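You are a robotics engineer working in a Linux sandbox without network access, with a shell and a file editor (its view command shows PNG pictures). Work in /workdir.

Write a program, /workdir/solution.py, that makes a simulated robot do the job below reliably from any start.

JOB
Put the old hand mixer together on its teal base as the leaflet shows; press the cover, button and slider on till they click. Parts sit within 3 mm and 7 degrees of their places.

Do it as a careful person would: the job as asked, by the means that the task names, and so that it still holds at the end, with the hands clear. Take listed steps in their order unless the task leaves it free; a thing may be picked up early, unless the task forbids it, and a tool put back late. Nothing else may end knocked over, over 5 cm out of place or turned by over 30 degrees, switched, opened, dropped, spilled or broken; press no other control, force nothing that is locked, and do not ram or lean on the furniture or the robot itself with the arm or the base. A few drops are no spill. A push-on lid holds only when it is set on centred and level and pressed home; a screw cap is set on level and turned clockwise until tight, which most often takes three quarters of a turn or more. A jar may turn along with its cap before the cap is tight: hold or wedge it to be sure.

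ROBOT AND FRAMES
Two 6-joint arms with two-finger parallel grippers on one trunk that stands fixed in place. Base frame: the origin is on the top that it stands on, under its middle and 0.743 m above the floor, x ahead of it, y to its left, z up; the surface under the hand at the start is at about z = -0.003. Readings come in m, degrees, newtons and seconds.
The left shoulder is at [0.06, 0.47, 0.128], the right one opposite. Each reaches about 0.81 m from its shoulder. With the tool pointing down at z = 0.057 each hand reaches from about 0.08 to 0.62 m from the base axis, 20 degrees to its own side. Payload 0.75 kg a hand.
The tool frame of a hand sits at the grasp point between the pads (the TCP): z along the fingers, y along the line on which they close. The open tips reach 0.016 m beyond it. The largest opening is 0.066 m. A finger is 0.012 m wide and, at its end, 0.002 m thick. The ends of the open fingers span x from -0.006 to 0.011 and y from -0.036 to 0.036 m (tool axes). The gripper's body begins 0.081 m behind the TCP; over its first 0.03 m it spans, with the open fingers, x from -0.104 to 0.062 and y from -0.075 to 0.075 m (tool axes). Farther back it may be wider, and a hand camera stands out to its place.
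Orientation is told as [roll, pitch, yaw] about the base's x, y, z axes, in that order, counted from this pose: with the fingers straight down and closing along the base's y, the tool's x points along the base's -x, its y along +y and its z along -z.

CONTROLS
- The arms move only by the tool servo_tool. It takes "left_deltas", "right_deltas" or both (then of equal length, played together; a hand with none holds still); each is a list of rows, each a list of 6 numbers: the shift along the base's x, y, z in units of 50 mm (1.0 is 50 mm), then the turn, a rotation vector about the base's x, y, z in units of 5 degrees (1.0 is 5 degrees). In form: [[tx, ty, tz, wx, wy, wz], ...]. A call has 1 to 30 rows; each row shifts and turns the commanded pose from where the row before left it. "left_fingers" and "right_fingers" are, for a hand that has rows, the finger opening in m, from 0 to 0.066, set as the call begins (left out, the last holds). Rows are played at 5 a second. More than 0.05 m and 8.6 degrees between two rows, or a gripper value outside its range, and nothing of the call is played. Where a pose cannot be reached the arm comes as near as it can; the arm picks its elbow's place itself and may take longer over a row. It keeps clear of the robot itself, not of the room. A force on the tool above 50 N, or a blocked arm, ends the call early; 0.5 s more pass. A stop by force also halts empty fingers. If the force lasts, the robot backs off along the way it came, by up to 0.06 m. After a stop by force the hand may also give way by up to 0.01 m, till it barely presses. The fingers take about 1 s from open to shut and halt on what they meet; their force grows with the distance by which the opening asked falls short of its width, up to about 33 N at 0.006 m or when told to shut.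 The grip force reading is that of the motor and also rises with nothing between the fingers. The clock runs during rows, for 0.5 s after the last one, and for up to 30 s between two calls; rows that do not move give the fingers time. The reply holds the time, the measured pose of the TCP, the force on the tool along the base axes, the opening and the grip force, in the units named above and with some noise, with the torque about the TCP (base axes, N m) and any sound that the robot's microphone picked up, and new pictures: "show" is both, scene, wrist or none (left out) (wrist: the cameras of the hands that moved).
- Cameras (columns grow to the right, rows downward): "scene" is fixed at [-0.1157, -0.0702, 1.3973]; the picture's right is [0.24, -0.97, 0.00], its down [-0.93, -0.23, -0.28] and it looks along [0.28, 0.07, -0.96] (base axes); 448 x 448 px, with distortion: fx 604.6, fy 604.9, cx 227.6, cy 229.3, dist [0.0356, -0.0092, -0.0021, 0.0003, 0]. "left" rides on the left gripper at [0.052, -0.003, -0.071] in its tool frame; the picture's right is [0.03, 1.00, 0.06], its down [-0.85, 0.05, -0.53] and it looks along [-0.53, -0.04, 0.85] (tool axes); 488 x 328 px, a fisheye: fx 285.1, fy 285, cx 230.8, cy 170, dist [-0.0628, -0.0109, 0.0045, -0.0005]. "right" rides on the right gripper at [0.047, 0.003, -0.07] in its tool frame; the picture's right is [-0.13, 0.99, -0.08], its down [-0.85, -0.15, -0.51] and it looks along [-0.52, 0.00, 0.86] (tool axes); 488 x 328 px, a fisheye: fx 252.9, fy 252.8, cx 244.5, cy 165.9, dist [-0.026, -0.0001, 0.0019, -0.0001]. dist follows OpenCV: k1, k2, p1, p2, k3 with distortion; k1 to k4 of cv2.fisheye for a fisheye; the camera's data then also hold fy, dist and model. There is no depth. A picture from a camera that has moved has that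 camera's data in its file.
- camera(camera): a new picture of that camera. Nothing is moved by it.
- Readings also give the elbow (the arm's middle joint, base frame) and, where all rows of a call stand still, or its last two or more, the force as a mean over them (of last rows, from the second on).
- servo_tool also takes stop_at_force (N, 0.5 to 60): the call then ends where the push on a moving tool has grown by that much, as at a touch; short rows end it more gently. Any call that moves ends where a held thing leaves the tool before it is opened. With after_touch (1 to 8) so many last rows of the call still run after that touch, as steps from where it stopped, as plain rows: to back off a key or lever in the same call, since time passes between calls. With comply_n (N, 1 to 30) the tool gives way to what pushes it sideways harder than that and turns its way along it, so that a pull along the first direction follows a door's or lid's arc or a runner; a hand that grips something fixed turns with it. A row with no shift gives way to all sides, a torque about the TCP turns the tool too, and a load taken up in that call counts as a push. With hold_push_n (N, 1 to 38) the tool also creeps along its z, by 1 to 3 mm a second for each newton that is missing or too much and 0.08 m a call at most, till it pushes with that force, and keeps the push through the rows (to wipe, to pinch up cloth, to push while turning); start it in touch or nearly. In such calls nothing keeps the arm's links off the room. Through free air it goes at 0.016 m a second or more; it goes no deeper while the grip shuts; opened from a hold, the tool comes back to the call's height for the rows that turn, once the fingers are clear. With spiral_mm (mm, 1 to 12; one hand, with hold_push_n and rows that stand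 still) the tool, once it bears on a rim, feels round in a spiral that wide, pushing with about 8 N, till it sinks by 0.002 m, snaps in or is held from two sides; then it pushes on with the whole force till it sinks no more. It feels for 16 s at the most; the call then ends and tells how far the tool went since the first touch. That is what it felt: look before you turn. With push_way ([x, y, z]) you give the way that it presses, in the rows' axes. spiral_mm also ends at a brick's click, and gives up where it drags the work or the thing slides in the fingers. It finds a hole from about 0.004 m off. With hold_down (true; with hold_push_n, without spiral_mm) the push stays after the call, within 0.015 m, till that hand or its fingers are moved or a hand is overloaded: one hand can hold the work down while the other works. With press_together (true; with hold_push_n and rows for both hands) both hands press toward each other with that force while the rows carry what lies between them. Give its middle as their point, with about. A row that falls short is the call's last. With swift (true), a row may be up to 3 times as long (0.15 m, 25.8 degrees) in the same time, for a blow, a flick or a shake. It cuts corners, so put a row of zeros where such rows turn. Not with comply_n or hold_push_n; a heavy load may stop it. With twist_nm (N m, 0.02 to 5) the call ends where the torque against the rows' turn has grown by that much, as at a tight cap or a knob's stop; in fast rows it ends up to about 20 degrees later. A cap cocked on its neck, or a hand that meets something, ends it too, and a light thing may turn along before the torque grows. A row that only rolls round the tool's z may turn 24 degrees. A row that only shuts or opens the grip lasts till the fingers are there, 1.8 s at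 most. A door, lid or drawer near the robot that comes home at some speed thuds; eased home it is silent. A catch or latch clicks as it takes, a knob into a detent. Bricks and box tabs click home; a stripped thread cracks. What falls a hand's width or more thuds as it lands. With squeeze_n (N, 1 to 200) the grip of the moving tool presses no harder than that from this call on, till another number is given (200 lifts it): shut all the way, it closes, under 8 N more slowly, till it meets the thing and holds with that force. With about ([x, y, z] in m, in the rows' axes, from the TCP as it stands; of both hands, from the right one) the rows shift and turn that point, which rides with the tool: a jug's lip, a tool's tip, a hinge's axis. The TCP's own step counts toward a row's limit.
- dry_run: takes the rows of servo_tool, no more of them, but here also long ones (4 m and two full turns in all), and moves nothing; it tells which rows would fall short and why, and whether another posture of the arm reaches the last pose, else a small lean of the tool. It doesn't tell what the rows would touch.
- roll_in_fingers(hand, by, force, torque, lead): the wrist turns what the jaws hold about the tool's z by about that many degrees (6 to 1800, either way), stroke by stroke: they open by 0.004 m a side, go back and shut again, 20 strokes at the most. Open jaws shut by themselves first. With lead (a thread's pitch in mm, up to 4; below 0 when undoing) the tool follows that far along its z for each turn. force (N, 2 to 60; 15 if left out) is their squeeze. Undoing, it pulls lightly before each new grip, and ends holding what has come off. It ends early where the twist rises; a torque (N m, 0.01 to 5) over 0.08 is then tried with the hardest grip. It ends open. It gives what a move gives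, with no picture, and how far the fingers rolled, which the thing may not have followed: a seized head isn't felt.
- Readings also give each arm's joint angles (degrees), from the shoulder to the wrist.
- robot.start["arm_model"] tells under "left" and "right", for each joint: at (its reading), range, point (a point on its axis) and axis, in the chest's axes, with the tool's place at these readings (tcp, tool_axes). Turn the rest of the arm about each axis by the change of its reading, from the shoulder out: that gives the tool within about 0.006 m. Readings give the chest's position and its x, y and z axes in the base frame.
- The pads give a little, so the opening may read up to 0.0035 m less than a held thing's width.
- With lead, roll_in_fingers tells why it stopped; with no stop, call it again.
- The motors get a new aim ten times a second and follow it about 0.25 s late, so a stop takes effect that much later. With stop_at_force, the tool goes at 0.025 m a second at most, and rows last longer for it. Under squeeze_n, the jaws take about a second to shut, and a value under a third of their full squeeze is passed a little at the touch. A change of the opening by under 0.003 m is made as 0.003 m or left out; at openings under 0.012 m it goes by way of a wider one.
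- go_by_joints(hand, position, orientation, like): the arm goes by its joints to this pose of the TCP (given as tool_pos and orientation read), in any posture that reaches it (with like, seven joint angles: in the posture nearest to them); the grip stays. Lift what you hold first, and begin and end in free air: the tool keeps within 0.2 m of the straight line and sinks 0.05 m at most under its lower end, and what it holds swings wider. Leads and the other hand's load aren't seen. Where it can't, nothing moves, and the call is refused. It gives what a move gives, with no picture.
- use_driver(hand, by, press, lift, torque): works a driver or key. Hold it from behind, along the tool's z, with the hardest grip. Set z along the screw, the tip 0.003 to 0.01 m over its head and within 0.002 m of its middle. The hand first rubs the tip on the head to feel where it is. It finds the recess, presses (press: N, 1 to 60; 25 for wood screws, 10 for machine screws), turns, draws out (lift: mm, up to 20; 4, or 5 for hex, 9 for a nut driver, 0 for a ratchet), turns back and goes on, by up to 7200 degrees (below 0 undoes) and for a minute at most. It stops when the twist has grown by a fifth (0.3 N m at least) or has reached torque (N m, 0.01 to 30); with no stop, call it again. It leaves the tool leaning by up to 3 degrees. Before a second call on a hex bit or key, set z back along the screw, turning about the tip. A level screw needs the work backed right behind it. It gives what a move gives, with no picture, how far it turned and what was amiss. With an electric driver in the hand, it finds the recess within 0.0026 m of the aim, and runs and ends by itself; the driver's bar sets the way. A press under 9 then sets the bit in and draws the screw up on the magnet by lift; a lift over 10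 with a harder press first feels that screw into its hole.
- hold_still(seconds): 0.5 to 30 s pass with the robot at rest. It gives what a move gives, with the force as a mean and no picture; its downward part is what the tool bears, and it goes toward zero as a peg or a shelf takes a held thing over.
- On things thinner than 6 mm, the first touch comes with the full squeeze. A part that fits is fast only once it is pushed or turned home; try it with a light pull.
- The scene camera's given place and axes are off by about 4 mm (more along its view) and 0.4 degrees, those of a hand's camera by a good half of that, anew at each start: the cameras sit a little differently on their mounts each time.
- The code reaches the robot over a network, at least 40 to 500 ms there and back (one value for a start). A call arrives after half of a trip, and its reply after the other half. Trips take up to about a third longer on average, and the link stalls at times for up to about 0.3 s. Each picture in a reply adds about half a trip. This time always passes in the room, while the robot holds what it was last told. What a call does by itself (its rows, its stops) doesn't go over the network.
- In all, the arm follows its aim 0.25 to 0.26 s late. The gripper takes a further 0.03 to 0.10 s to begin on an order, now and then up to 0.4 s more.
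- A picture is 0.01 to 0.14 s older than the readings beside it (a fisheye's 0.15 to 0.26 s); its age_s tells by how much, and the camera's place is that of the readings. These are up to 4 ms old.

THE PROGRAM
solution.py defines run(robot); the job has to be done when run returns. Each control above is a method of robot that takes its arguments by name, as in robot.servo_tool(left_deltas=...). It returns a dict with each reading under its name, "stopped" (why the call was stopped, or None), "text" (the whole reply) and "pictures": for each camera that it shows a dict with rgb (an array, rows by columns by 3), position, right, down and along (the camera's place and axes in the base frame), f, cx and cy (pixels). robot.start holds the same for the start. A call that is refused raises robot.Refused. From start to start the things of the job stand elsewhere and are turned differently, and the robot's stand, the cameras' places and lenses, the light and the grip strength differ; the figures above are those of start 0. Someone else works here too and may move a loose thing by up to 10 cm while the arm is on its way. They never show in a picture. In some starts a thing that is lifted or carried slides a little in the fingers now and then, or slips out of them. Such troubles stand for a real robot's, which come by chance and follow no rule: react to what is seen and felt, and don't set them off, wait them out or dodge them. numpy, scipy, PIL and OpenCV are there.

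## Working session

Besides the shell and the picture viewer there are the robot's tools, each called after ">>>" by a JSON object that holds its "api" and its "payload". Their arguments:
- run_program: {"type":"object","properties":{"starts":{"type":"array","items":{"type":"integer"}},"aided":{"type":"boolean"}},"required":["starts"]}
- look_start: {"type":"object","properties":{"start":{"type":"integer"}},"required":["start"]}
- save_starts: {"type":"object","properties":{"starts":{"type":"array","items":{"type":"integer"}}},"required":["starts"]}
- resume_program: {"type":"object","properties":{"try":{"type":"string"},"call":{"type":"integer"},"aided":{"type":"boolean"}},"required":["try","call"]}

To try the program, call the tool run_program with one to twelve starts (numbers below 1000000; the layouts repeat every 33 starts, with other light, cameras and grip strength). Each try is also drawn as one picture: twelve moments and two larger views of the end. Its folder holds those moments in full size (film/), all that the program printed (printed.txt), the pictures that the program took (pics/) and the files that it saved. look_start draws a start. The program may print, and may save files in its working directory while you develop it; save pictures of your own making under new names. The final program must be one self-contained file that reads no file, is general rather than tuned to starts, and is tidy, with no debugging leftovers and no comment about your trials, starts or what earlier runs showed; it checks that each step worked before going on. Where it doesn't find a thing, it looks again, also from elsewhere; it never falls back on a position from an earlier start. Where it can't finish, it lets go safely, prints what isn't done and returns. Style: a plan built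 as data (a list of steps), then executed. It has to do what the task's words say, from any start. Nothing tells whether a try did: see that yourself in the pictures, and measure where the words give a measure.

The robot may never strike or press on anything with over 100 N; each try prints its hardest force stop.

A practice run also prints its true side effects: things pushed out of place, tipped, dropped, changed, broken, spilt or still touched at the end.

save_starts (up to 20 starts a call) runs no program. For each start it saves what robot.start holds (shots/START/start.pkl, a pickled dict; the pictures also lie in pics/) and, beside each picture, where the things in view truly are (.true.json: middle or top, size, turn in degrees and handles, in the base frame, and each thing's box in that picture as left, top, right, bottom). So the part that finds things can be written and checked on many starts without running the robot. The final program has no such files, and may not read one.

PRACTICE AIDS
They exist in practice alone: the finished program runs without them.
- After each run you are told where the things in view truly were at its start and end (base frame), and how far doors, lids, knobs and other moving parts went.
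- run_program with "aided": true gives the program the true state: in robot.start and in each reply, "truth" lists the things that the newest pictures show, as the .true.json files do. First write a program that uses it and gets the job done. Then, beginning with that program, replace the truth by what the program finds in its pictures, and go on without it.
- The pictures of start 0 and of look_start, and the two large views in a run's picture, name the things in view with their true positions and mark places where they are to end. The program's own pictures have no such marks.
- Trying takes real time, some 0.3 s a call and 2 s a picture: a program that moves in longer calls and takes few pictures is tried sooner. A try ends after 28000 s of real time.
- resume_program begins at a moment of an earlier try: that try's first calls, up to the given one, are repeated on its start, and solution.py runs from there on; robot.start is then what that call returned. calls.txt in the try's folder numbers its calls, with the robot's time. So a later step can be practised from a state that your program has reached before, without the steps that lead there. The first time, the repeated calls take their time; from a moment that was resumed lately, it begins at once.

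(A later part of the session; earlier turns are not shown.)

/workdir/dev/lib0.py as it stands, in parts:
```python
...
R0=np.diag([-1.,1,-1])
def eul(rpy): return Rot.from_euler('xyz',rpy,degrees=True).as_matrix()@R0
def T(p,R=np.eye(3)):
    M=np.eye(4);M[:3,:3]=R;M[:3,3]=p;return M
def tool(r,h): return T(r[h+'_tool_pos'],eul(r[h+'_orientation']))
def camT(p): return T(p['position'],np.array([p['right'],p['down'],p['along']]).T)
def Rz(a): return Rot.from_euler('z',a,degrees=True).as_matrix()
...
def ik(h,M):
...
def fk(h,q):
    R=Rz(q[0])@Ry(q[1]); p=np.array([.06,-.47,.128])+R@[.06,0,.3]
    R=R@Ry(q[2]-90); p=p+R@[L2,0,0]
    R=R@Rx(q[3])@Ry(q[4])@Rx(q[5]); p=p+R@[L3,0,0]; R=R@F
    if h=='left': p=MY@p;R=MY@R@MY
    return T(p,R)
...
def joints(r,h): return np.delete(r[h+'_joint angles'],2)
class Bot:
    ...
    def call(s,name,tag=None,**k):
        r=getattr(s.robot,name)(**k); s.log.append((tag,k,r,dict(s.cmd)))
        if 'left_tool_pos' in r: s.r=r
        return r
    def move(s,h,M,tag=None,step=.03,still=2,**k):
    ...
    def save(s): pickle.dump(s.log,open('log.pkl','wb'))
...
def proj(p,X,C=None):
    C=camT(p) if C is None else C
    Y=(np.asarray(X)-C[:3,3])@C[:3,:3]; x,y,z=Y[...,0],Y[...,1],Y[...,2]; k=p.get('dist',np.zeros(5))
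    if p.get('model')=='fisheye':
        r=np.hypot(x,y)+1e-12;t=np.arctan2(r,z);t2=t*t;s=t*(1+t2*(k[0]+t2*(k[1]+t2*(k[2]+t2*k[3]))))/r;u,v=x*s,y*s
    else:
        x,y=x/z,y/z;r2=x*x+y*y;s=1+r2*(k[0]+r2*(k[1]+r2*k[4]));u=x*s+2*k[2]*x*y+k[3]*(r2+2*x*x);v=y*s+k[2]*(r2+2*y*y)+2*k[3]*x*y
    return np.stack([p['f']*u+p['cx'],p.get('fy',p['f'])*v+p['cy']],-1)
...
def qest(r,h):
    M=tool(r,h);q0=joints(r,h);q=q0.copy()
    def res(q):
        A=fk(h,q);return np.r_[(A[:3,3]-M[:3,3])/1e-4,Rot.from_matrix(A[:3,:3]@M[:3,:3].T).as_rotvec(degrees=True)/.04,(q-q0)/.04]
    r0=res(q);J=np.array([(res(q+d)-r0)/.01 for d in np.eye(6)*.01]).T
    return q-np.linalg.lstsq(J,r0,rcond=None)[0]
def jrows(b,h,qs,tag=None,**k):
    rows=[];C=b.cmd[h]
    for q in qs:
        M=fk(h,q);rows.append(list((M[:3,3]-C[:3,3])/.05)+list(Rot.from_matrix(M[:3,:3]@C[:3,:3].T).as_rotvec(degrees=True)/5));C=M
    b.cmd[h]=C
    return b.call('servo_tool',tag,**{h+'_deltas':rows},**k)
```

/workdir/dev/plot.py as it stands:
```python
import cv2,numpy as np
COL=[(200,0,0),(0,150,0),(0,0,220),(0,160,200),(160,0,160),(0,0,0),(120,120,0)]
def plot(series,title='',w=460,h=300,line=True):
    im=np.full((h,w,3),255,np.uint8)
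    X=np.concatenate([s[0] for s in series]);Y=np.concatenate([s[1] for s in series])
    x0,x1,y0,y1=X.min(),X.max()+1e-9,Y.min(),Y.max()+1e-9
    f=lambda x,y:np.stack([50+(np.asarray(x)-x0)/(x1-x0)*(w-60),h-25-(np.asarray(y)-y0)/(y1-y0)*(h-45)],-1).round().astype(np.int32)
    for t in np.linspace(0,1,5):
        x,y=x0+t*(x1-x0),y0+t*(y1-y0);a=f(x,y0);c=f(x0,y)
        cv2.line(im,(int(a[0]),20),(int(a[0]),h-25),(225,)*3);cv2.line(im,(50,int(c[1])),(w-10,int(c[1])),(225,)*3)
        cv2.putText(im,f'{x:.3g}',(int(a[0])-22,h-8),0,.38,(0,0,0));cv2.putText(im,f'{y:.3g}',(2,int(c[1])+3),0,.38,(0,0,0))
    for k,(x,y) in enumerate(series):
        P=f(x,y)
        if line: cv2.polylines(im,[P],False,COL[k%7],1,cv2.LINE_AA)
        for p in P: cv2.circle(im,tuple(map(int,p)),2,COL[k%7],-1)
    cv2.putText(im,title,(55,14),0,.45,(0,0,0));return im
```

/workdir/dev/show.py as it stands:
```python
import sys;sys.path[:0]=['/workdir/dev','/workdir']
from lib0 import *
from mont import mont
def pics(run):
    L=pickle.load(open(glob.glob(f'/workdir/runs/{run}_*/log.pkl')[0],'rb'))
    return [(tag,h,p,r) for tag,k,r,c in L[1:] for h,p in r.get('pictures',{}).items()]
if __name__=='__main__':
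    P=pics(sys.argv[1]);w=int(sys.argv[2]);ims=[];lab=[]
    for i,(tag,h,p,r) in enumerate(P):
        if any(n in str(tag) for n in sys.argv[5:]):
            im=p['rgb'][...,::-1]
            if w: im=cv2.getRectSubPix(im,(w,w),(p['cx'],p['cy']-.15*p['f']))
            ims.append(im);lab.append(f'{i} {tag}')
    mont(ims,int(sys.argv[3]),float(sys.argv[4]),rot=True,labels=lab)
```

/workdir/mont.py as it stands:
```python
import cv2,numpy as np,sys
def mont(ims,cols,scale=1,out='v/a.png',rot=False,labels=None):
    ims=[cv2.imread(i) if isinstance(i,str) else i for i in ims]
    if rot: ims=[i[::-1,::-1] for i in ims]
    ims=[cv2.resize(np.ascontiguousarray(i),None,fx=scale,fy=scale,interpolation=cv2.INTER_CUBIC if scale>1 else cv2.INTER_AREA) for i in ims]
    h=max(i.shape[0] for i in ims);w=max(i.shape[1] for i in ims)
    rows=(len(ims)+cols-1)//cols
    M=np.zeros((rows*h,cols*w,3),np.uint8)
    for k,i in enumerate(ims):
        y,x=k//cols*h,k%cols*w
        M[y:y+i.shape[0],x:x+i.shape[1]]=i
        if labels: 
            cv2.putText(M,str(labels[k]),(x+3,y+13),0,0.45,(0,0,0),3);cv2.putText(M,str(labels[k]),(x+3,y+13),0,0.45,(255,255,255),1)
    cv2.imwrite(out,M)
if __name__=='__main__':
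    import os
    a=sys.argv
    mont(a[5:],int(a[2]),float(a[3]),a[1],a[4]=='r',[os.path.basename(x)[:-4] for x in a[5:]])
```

>>> {"api": "run_program", "payload": {"starts": [23,9]}}

```text
start 23: the program ran to its end; ended at 222 s after 190 calls; force stops 0; side effects: none; picture: runs/008_start23/film.png
truly, at the start (base frame, m): mixer base middle [0.231, -0.012, 0.031], turned 40.0 degrees; mixer motor middle [0.423, 0.045, 0.034], turned -108.0 degrees; capacitor middle [0.21, -0.193, 0.033], turned 127.0 degrees; switch block middle [0.351, 0.381, 0.059], turned 20.0 degrees; gear spindle middle [0.266, 0.246, 0.022], turned -85.0 degrees; gear spindle middle [0.268, 0.311, 0.022], turned 34.0 degrees; gear bridge middle [0.328, 0.156, 0.031], turned -22.0 degrees; eject spring middle [0.27, 0.098, 0.022], turned -110.0 degrees; eject plunger middle [0.205, 0.386, 0.034], turned 51.0 degrees; mixer cover middle [0.364, -0.199, 0.045], turned -89.0 degrees; eject button middle [0.238, -0.243, 0.023], turned -51.0 degrees; speed slider middle [0.425, 0.354, 0.022], turned 97.0 degrees; pine work board middle [0.325, 0.04, 0.006], turned -92.0 degrees; mixer leaflet middle [0.625, 0.011, 0.13], turned -93.0 degrees; lid middle [0.676, 0.472, 0.137], turned -124.0 degrees; canister middle [0.676, 0.472, 0.063], turned -124.0 degrees
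truly, at the end (base frame, m): mixer base middle [0.231, -0.012, 0.031], turned 40.0 degrees; mixer motor middle [0.423, 0.045, 0.034], turned -108.0 degrees; capacitor middle [0.21, -0.193, 0.033], turned 127.0 degrees; switch block middle [0.351, 0.381, 0.059], turned 20.0 degrees; gear spindle middle [0.266, 0.246, 0.022], turned -85.0 degrees; gear spindle middle [0.268, 0.311, 0.022], turned 34.0 degrees; gear bridge middle [0.328, 0.156, 0.031], turned -22.0 degrees; eject spring middle [0.27, 0.098, 0.022], turned -110.0 degrees; eject plunger middle [0.205, 0.386, 0.034], turned 51.0 degrees; mixer cover middle [0.364, -0.199, 0.045], turned -89.0 degrees; eject button middle [0.238, -0.243, 0.023], turned -51.0 degrees; speed slider middle [0.425, 0.354, 0.022], turned 97.0 degrees; pine work board middle [0.325, 0.04, 0.006], turned -92.0 degrees; mixer leaflet middle [0.625, 0.011, 0.13], turned -93.0 degrees; pot of basil middle [0.605, -0.505, 0.122], turned 107.0 degrees

start 9: the program ran to its end; ended at 184 s after 190 calls; force stops 0; side effects: none; picture: runs/008_start9/film.png
truly, at the start (base frame, m): mixer base middle [0.319, -0.045, 0.024], turned 167.0 degrees; mixer motor middle [0.359, 0.241, 0.027], turned -14.0 degrees; capacitor middle [0.232, -0.214, 0.026], turned 172.0 degrees; switch block middle [0.33, 0.294, 0.052], turned -117.0 degrees; gear spindle middle [0.227, 0.154, 0.015], turned 138.0 degrees; gear spindle middle [0.405, 0.397, 0.011], turned 132.0 degrees; gear bridge middle [0.276, -0.342, 0.024], turned -133.0 degrees; eject spring middle [0.345, -0.411, 0.015], turned -35.0 degrees; eject plunger middle [0.211, -0.162, 0.027], turned 15.0 degrees; mixer cover middle [0.38, -0.284, 0.061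], turned 85.0 degrees; eject button middle [0.188, -0.184, 0.016], turned 71.0 degrees; speed slider middle [0.198, 0.082, 0.015], turned 56.0 degrees; pine work board middle [0.308, -0.045, -0.001], turned -85.0 degrees; mixer leaflet middle [0.586, 0.074, 0.123], turned -88.0 degrees
truly, at the end (base frame, m): mixer base middle [0.319, -0.045, 0.024], turned 167.0 degrees; mixer motor middle [0.359, 0.241, 0.027], turned -14.0 degrees; capacitor middle [0.232, -0.214, 0.026], turned 172.0 degrees; switch block middle [0.33, 0.294, 0.052], turned -117.0 degrees; gear spindle middle [0.227, 0.154, 0.015], turned 138.0 degrees; gear spindle middle [0.405, 0.397, 0.011], turned 132.0 degrees; gear bridge middle [0.276, -0.342, 0.024], turned -133.0 degrees; eject spring middle [0.345, -0.411, 0.015], turned -35.0 degrees; eject plunger middle [0.211, -0.162, 0.027], turned 15.0 degrees; mixer cover middle [0.38, -0.284, 0.061], turned 85.0 degrees; eject button middle [0.188, -0.184, 0.016], turned 71.0 degrees; speed slider middle [0.198, 0.082, 0.015], turned 56.0 degrees; pine work board middle [0.308, -0.045, -0.001], turned -85.0 degrees; mixer leaflet middle [0.586, 0.074, 0.123], turned -88.0 degrees
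```

```bash
cd /workdir; python3 - <<'E'
import sys;sys.path.insert(0,'dev')
from lib0 import *
from plot import plot
from mont import mont
ims=[]
for f in sorted(glob.glob('runs/*/log.pkl'))[-2:]:
    L=pickle.load(open(f,'rb'))[3:]
    C=np.array([ik('left',c['left']) for _,_,r,c in L]);Q=np.array([qest(r,'left') for _,_,r,c in L]);tags=np.array([l[0] for l in L])
    c0=C[0]
    for j in range(6):
        m=tags==f'j {[0,1,2,0,4,1][j]}'
        ims.append(plot([(C[m,j]-c0[j],Q[m,j]-c0[j])],f'q{j+1}',320,260))
    for j in range(6):
        dQ=np.r_[0,np.diff(Q[:,j])]
        ims.append(plot([(dQ[m],(C-Q)[m,j]) for m in(tags=='r 1',tags=='r 5',tags=='hold')],f'lag vs move q{j+1}',320,260,False))
mont(ims,6)
E
```

```text
(no output)
```

View /workdir/v/a.png

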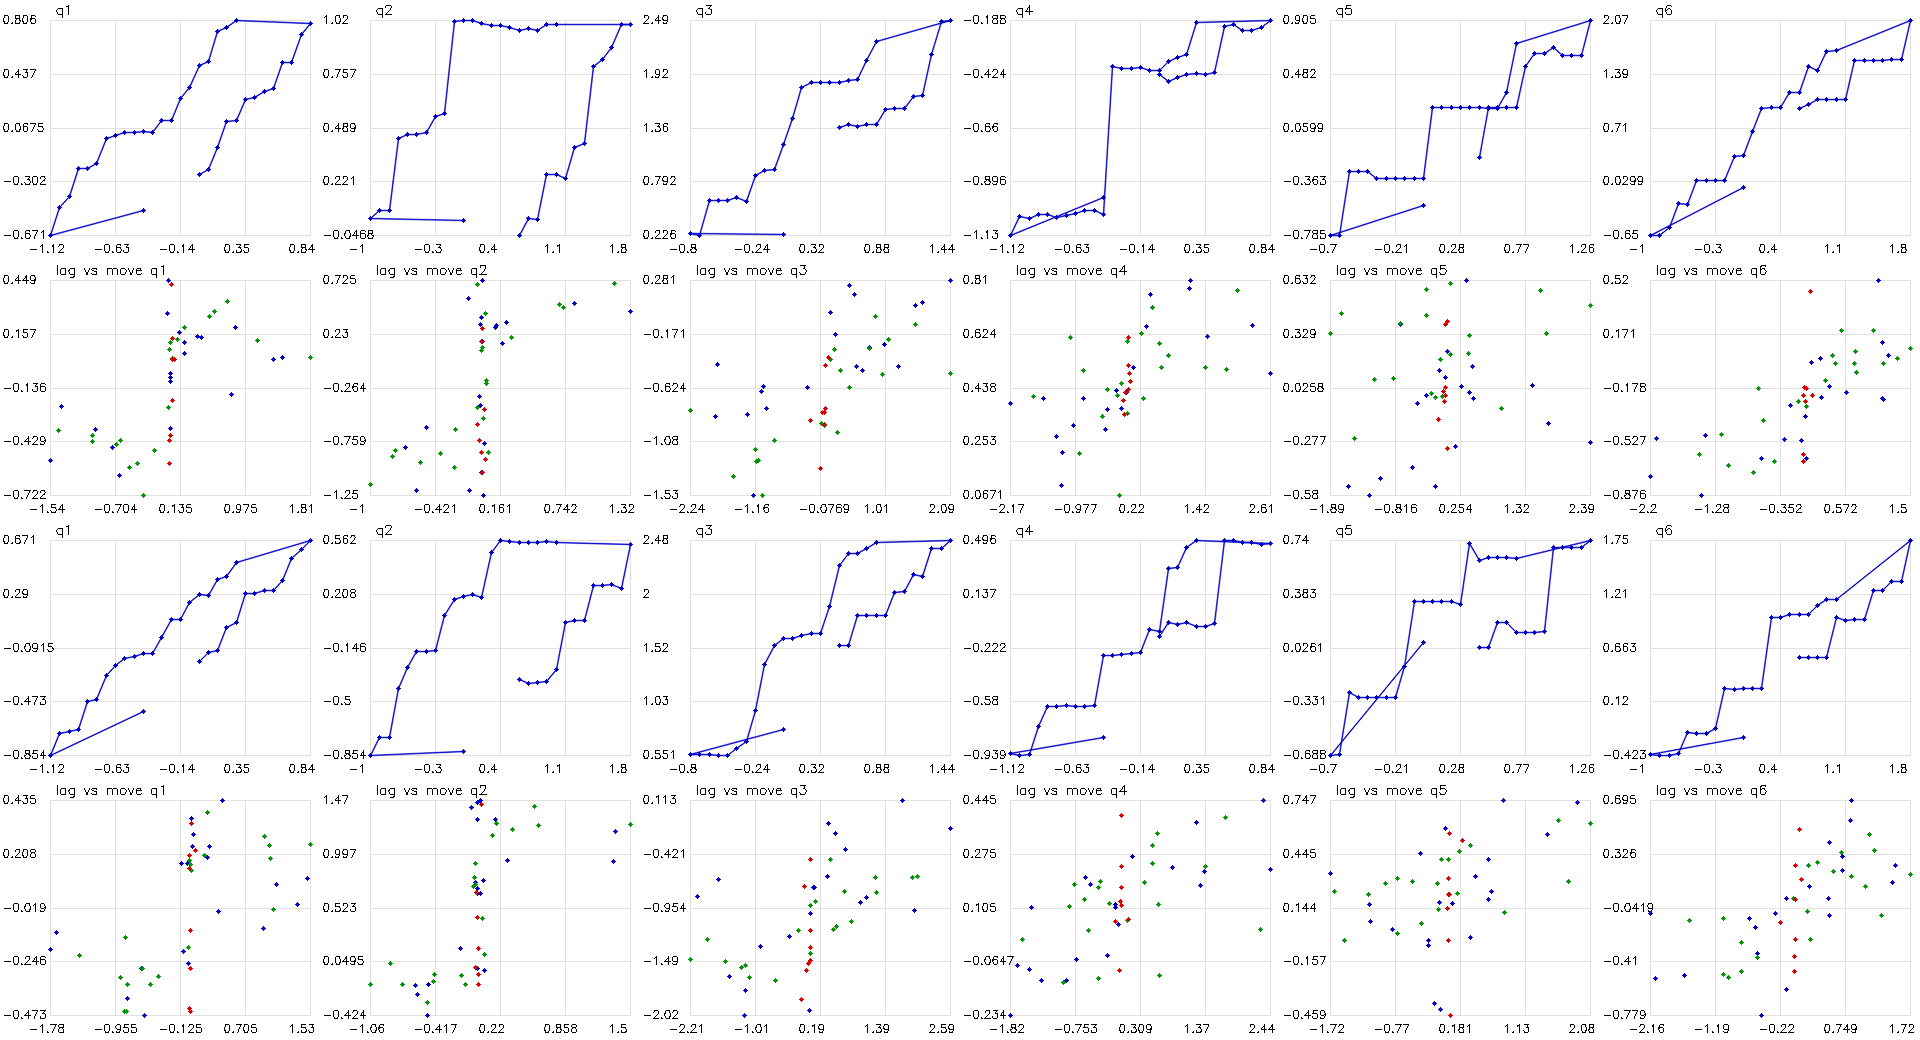

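```bash
cd /workdir; cat >> dev/lib0.py <<'E'
def jac(h,q):
    A=fk(h,q);J=[]
    for d in np.eye(6)*1e-3:
        B=fk(h,q+d);J.append(np.r_[B[:3,3]-A[:3,3],Rot.from_matrix(B[:3,:3]@A[:3,:3].T).as_rotvec()]/np.radians(1e-3))
    return np.array(J).T
E
python3 - <<'E'
import sys;sys.path.insert(0,'dev')
from lib0 import *
from plot import plot
from mont import mont
ims=[]
L=pickle.load(open('runs/008_start23/log.pkl','rb'))[3:]
C=np.array([ik('left',c['left']) for _,_,r,c in L]);Q=np.array([qest(r,'left') for _,_,r,c in L]);tags=np.array([l[0] for l in L])
TQ=np.array([-jac('left',q).T@np.r_[l[2]['left_force'],l[2]['left_torque']] for q,l in zip(Q,L)])
n=np.arange(140)
for j in range(6):
    k=np.polyfit(TQ[:,j],(C-Q)[:,j],1)
    ims.append(plot([(n,(C-Q)[n,j]),(n,np.polyval(k,TQ[n,j])),(n,Q[n,j]-Q[0,j])],f'q{j+1} lag(blue) torque(green) pos(red) {k.round(2)}',900,300))
mont(ims,2)
E
```

```text
(no output)
```

View /workdir/v/a.png

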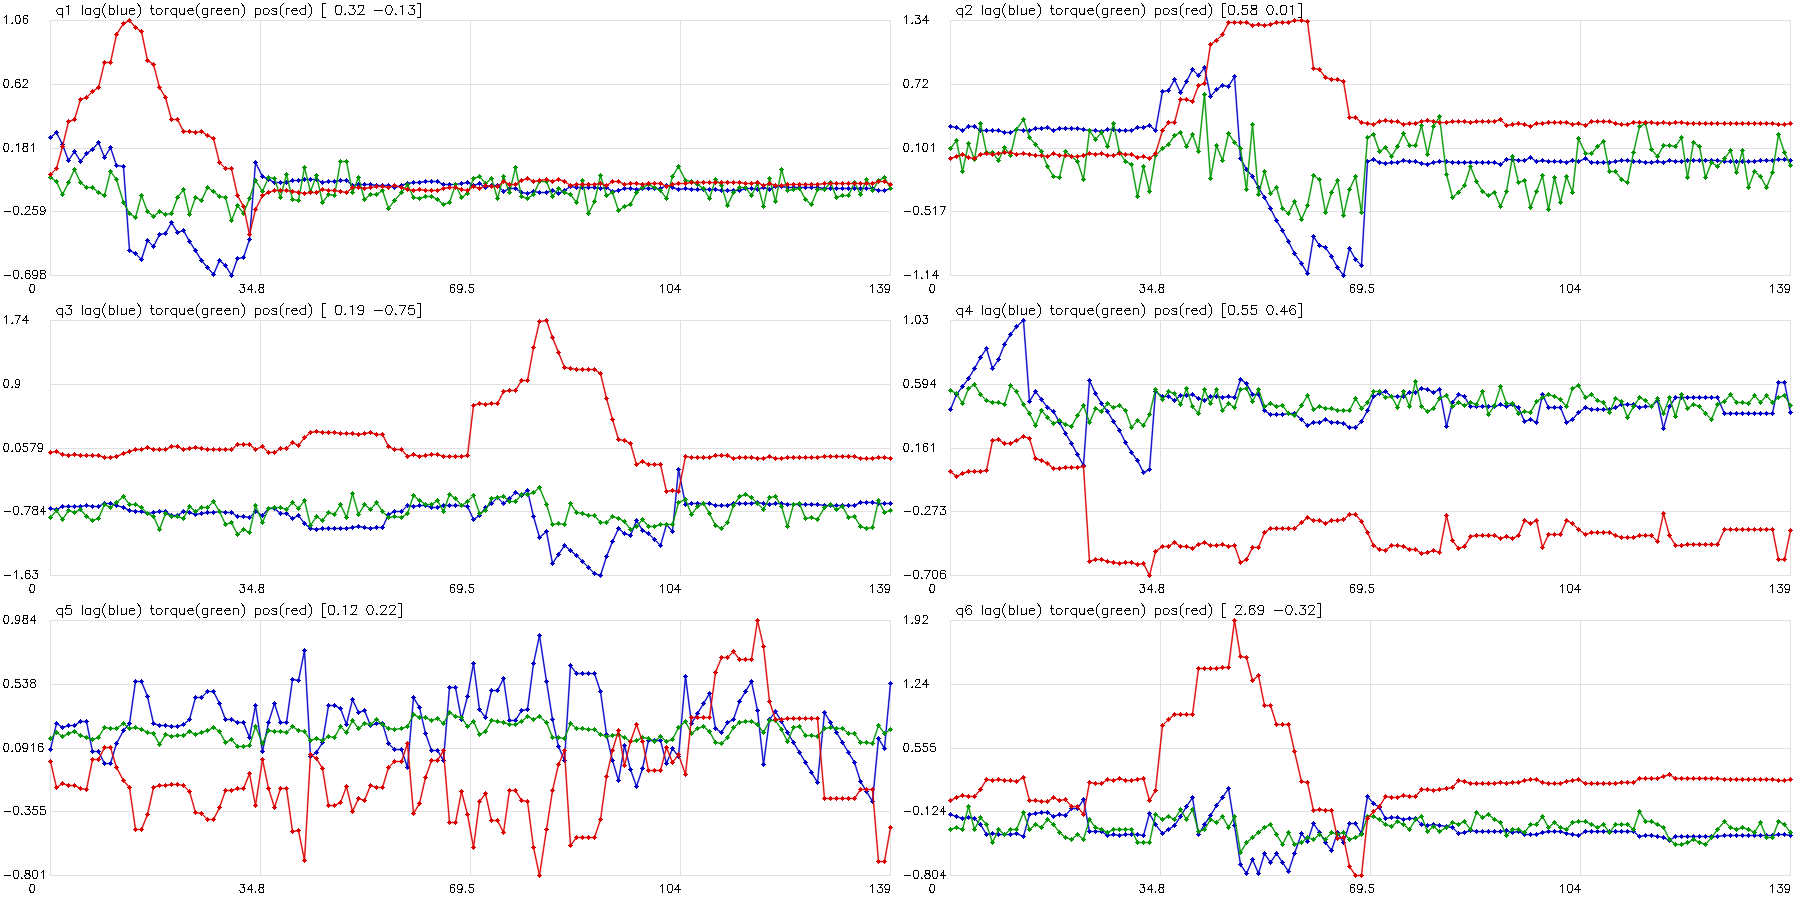

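```bash
cd /workdir; cat > solution.py <<'E'
import sys; sys.path.insert(0,'/workdir/dev')
from lib0 import *
def run(robot):
    b=Bot(robot);h='left'
    b.move('right',T([.3,-.3,.22],eul([0,0,0])))
    b.move(h,T([.25,.05,.1],eul([0,0,0])))
    q=ik(h,b.cmd[h]);q0=q.copy();e6=np.eye(6)[5]
    for mode in ('d0.5','d1','d2','gbj'):
        rng=np.random.default_rng(0)
        seq=[q0+rng.uniform(-1,1,6)*[1.2,1.6,1.6,1.5,1.5,1.5] for i in range(16)]+[q0-1.5]+[q0+.06*i for i in range(16)]
        for i,qn in enumerate(seq):
            if mode=='gbj':
                M=fk(h,qn);b.cmd[h]=M
                r=b.call('go_by_joints',mode,hand=h,position=list(M[:3,3]),orientation=list(Rot.from_matrix(M[:3,:3]@R0).as_euler('xyz',degrees=True)),like=list(np.insert(qn,2,0)))
            else:
                a=float(mode[1:])
                r=jrows(b,h,[(q+qn)/2+a*e6,qn-a*e6,qn+a*e6,qn],mode)
            q=qn
        print(mode,r['t'],time.time())
    b.save()
E
```

```text
(no output)
```

>>> {"api": "run_program", "payload": {"starts": [9], "aided": true}}

```text
start 9: the program ran to its end; ended at 177 s after 134 calls; force stops 0; side effects: none; picture: runs/009_start9/film.png
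truly, at the start (base frame, m): mixer base middle [0.319, -0.045, 0.024], turned 167.0 degrees; mixer motor middle [0.359, 0.241, 0.027], turned -14.0 degrees; capacitor middle [0.232, -0.214, 0.026], turned 172.0 degrees; switch block middle [0.33, 0.294, 0.052], turned -117.0 degrees; gear spindle middle [0.227, 0.154, 0.015], turned 138.0 degrees; gear spindle middle [0.405, 0.397, 0.011], turned 132.0 degrees; gear bridge middle [0.276, -0.342, 0.024], turned -133.0 degrees; eject spring middle [0.345, -0.411, 0.015], turned -35.0 degrees; eject plunger middle [0.211, -0.162, 0.027], turned 15.0 degrees; mixer cover middle [0.38, -0.284, 0.061], turned 85.0 degrees; eject button middle [0.188, -0.184, 0.016], turned 71.0 degrees; speed slider middle [0.198, 0.082, 0.015], turned 56.0 degrees; pine work board middle [0.308, -0.045, -0.001], turned -85.0 degrees; mixer leaflet middle [0.586, 0.074, 0.123], turned -88.0 degrees
truly, at the end (base frame, m): mixer base middle [0.319, -0.045, 0.024], turned 167.0 degrees; mixer motor middle [0.359, 0.241, 0.027], turned -14.0 degrees; capacitor middle [0.232, -0.214, 0.026], turned 172.0 degrees; switch block middle [0.33, 0.294, 0.052], turned -117.0 degrees; gear spindle middle [0.227, 0.154, 0.015], turned 138.0 degrees; gear spindle middle [0.405, 0.397, 0.011], turned 132.0 degrees; gear bridge middle [0.276, -0.342, 0.024], turned -133.0 degrees; eject spring middle [0.345, -0.411, 0.015], turned -35.0 degrees; eject plunger middle [0.211, -0.162, 0.027], turned 15.0 degrees; mixer cover middle [0.38, -0.284, 0.061], turned 85.0 degrees; eject button middle [0.188, -0.184, 0.016], turned 71.0 degrees; speed slider middle [0.198, 0.082, 0.015], turned 56.0 degrees; pine work board middle [0.308, -0.045, -0.001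], turned -85.0 degrees; mixer leaflet middle [0.586, 0.074, 0.123], turned -88.0 degrees
d0.5 51.5 1799118253.157048
d1 99.8 1799118284.2374032
d2 147.9 1799118315.3397934
gbj 176.7 1799118334.6244411
```

```bash
cd /workdir; python3 - <<'E'
import sys;sys.path.insert(0,'dev')
from lib0 import *
from plot import plot
from mont import mont
ims=[]
L=pickle.load(open(sorted(glob.glob('runs/*/log.pkl'))[-1],'rb'))[3:]
C=np.array([ik('left',c['left']) for _,_,r,c in L]);Q=np.array([qest(r,'left') for _,_,r,c in L])
dQ=np.r_[np.zeros((1,6)),np.diff(Q,axis=0)].reshape(4,-1,6);C=C.reshape(4,-1,6);Q=Q.reshape(4,-1,6)
for j in range(6): ims.append(plot([(dQ[k,:17,j],(C-Q)[k,:17,j]) for k in range(4)],f'lag vs move q{j+1}',320,300,False))
for j in range(6): ims.append(plot([(np.arange(16),(C-Q)[k,17:,j]) for k in range(4)],f'lag in ramp q{j+1}',320,300))
mont(ims,6)
E
```

```text
(no output)
```

View /workdir/v/a.png

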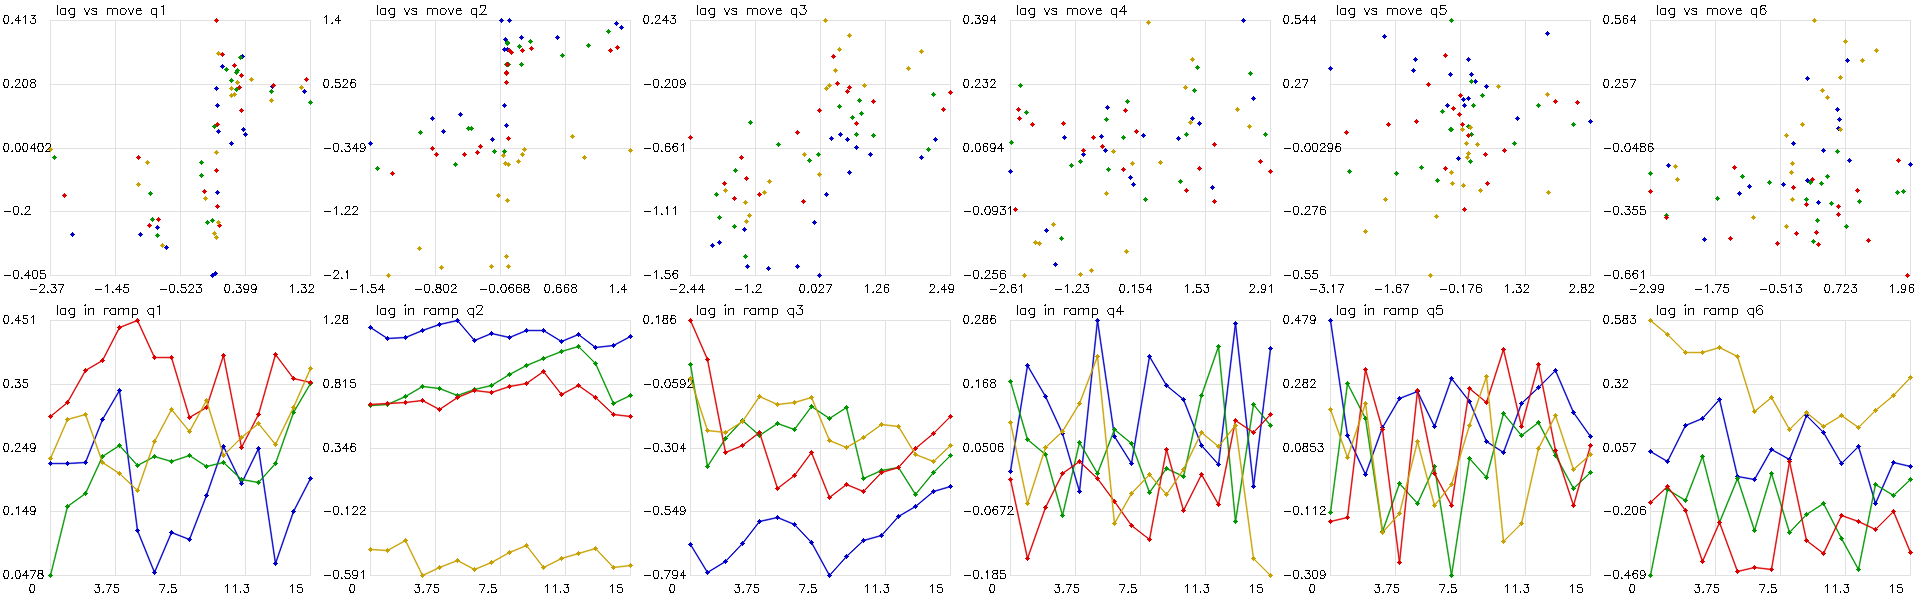

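```bash
cd /workdir; python3 - <<'E'
import sys;sys.path.insert(0,'dev')
from lib0 import *
np.set_printoptions(precision=2,suppress=True,linewidth=200)
L=pickle.load(open(sorted(glob.glob('runs/*/log.pkl'))[-1],'rb'))[3:]
D=np.array([(c['left'][:3,3]-r['left_tool_pos'])*1e3 for _,_,r,c in L]).reshape(4,-1,3)[:,17:]
D=D@Rz(-65)
for k in range(4): print(k,'diff std',np.diff(D[k],axis=0).std(0));
print(D[3].T.round(1))
print(L[-1][2]['text'][:100])
E
```

```text
0 diff std [0.64 0.63 0.71]
1 diff std [0.53 0.5  0.99]
2 diff std [0.63 0.62 0.66]
3 diff std [0.86 0.35 0.78]
[[-0.3  1.3  0.6  2.1  1.3  0.7  1.4  1.1  1.2  0.7  2.4  2.   1.3  1.4  2.2  1.7]
 [-2.2 -2.2 -2.6 -2.1 -2.1 -2.2 -1.8 -2.4 -2.2 -2.5 -1.9 -2.4 -2.5 -2.4 -2.  -2.4]
 [ 3.4  4.5  3.9  5.7  4.7  4.5  4.9  4.5  4.7  4.4  5.5  4.7  4.5  4.8  5.9  5.5]]
t: 176.7
left_tool_pos: [0.2388, 0.0559, 0.083]
left_orientation: [2.7, 2.3, 0.4]
left_force: [-0.5,
```

```bash
cd /workdir
for g in osmesa egl; do MUJOCO_GL=$g timeout 60 python3 -c "
import mujoco,time
m=mujoco.MjModel.from_xml_string('<mujoco><worldbody><light pos=\"0 0 1\"/><geom size=\".1\"/><geom type=\"plane\" size=\"1 1 .1\" pos=\"0 0 -.1\"/></worldbody></mujoco>');d=mujoco.MjData(m);mujoco.mj_forward(m,d)
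r=mujoco.Renderer(m,256,256);r.update_scene(d);r.render();t=time.time()
for i in range(10): r.render()
print('ok',mujoco.__version__,(time.time()-t)/10)" 2>&1 | tail -1; done
python3 - <<'E'
import sys;sys.path.insert(0,'dev')
from show import *
P=pics('006')
mont([P[i][2]['rgb'][...,::-1][y:y+230,x:x+330] for i,y,x in((0,0,100),(2,0,60),(3,0,70),(4,0,80))],2,2.8,rot=True)
E
```

```text
AttributeError: 'NoneType' object has no attribute 'glGetError'
AttributeError: 'NoneType' object has no attribute 'eglQueryString'
```

View /workdir/v/a.png

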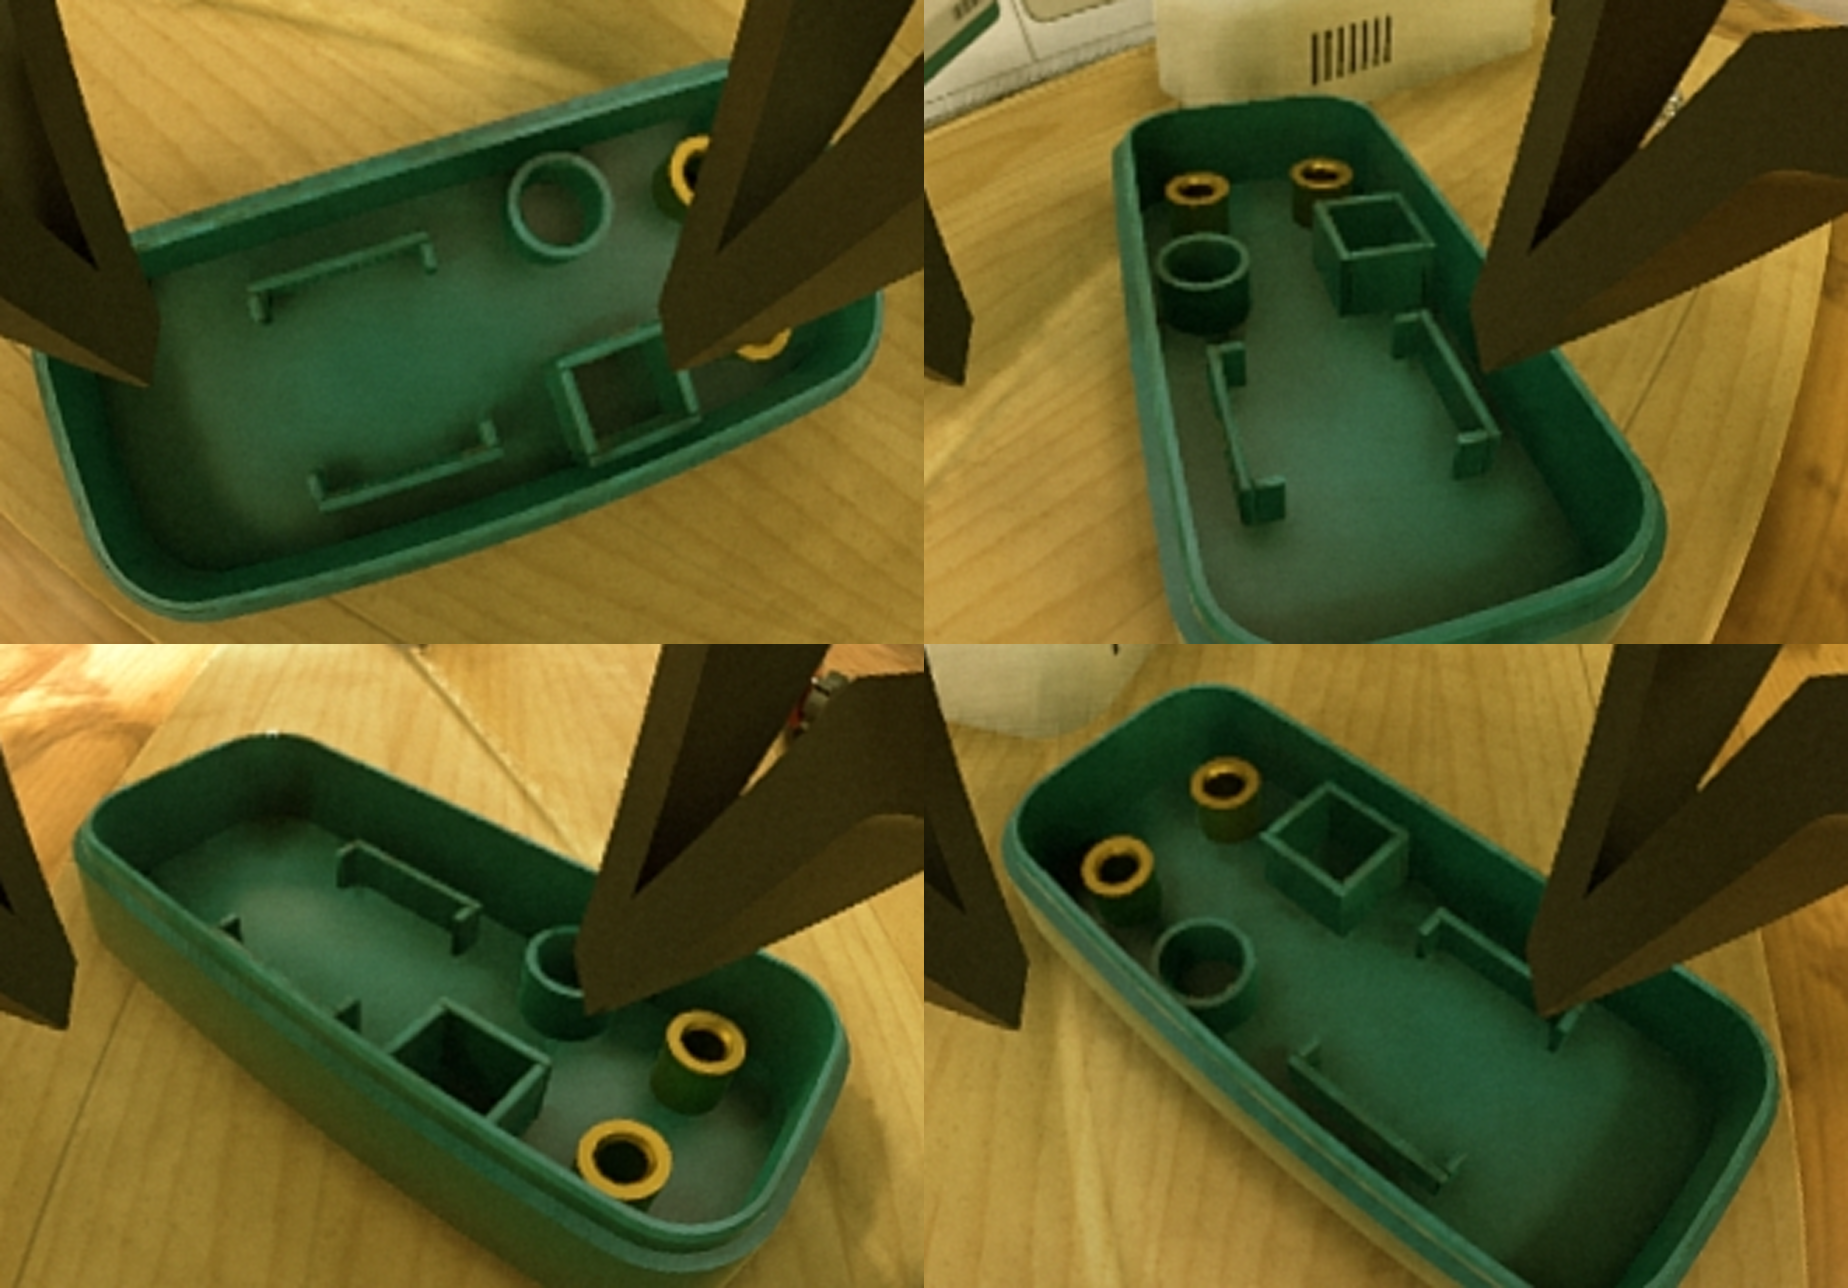

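```bash
cd /workdir; cat > dev/man1.py <<'E'
from show import *
from scipy.optimize import least_squares
np.set_printoptions(precision=1,suppress=True,linewidth=200)
P=pics('006');s=.994
obs={0:(100,dict(ring=(559,208),ip=(563,362),op=(592,464),om=(698,419),cp=(250,290),cm=(428,236),sp=(322,510),sm=(501,452))),
2:(60,dict(bc=(1197,190),bs=(1322,176),ring=(1203,264),im=(1316,203),om=(1404,194),op=(1436,247),ip=(1339,257),cm=(1208,348),cp=(1245,492),sm=(1424,312),sp=(1499,436))),
3:(70,dict(bc=(705,1043),bs=(624,1159),ip=(446,999),im=(552,1064),om=(489,1123),cp=(352,843),cm=(481,907))),
4:(80,dict(bs=(1225,783),bc=(1117,866),ring=(1203,963),om=(1333,784),op=(1409,835),ip=(1343,894),im=(1261,837),cm=(1290,1058),cp=(1446,1180),sm=(1438,909)))}
g0=dict(bx=-64,by=16.5,bz=20,rx=-32,ry=-22,rz=15,x0=-42,x1=-18,y0=8,y1=31,sz=22,c0=-2,c1=40,cy=25,cz=13)
def pts(g):
    g=type('G',(),dict(zip(g0,g)))
    return dict(bc=(g.bx,-g.by,g.bz),bs=(g.bx,g.by,g.bz),ring=(g.rx,g.ry,g.rz),im=(g.x0,g.y0,g.sz),om=(g.x0,g.y1,g.sz),op=(g.x1,g.y1,g.sz),ip=(g.x1,g.y0,g.sz),cm=(g.c0,-g.cy,g.cz),cp=(g.c1,-g.cy,g.cz),sm=(g.c0,g.cy,g.cz),sp=(g.c1,g.cy,g.cz))
B=T([.258,-.062,.017],Rz(146))
def res(x):
    X=pts(x[:15]);out=[(x[:15]-list(g0.values()))/5]
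    for k,(i,(x0,o)) in enumerate(obs.items()):
        d=x[15+6*k:21+6*k];p=P[i][2];M=tool(P[i][3],'right')
        C=M@T(d[:3]/1e3,Rot.from_rotvec(d[3:],degrees=True).as_matrix())@np.linalg.inv(M)@camT(p)
        out.append(d/5)
        for n,(u,v) in o.items():
            uv=np.array([x0+329-((u%924+.5)/2.8-.5),229-((v%644+.5)/2.8-.5)])
            out.append((proj(p,B[:3,:3]@np.array(X[n])*s/1e3+B[:3,3],C)-uv)/.5)
    return np.concatenate(out)
r=least_squares(res,np.r_[list(g0.values()),np.zeros(24)])
print(r.cost,dict(zip(g0,r.x.round(1).tolist())));print(r.x[15:].reshape(-1,6));print(np.array([joints(P[i][3],'right') for i in obs]))
E
cd dev; python3 man1.py; cd ..; python3 - <<'E'
import sys;sys.path.insert(0,'dev')
from show import *
P=pics('007')
f=lambda i:((P[i][2]['rgb'][...,::-1]/255.)**.6*255).astype(np.uint8)
mont([f(i)[30:328,120:380] for i in(0,2,5,6)],4,1.85,rot=True)
a=cv2.imread('v/a.png')
mont([f(i) for i in(14,20)],2,1.97,rot=True)
b=cv2.imread('v/a.png');mont([a,b],1)
print([P[i][3]['left_opening'] for i in (0,2,5,6,14,20)])
E
```

```text
77.56975394997184 {'bx': -63.3, 'by': 17.9, 'bz': 16.3, 'rx': -28.5, 'ry': -21.0, 'rz': 16.4, 'x0': -40.9, 'x1': -16.5, 'y0': 9.9, 'y1': 31.9, 'sz': 20.8, 'c0': -0.4, 'c1': 38.9, 'cy': 23.8, 'cz': 15.3}
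[[-6.5  2.7 -2.   3.2 -1.9  0.8]
 [-3.2  5.1 -0.7 -2.  -2.2 -0.9]
 [ 3.   3.4 -1.3  3.7  0.  -1.7]
 [-1.2  5.2 -0.  -2.  -1.7 -1.3]]
[[ 61.3  40.6  54.2  10.1 108.4  23.3]
 [ 77.3  36.   64.7 -17.8  90.4 123. ]
 [ 54.    4.7 112.8  19.9  50.9 -57.2]
 [ 65.7  27.7  73.4  -1.4  79.7 145.4]]
[0.0659, 0.0, 0.0199, 0.0401, 0.03, 0.0203]
```

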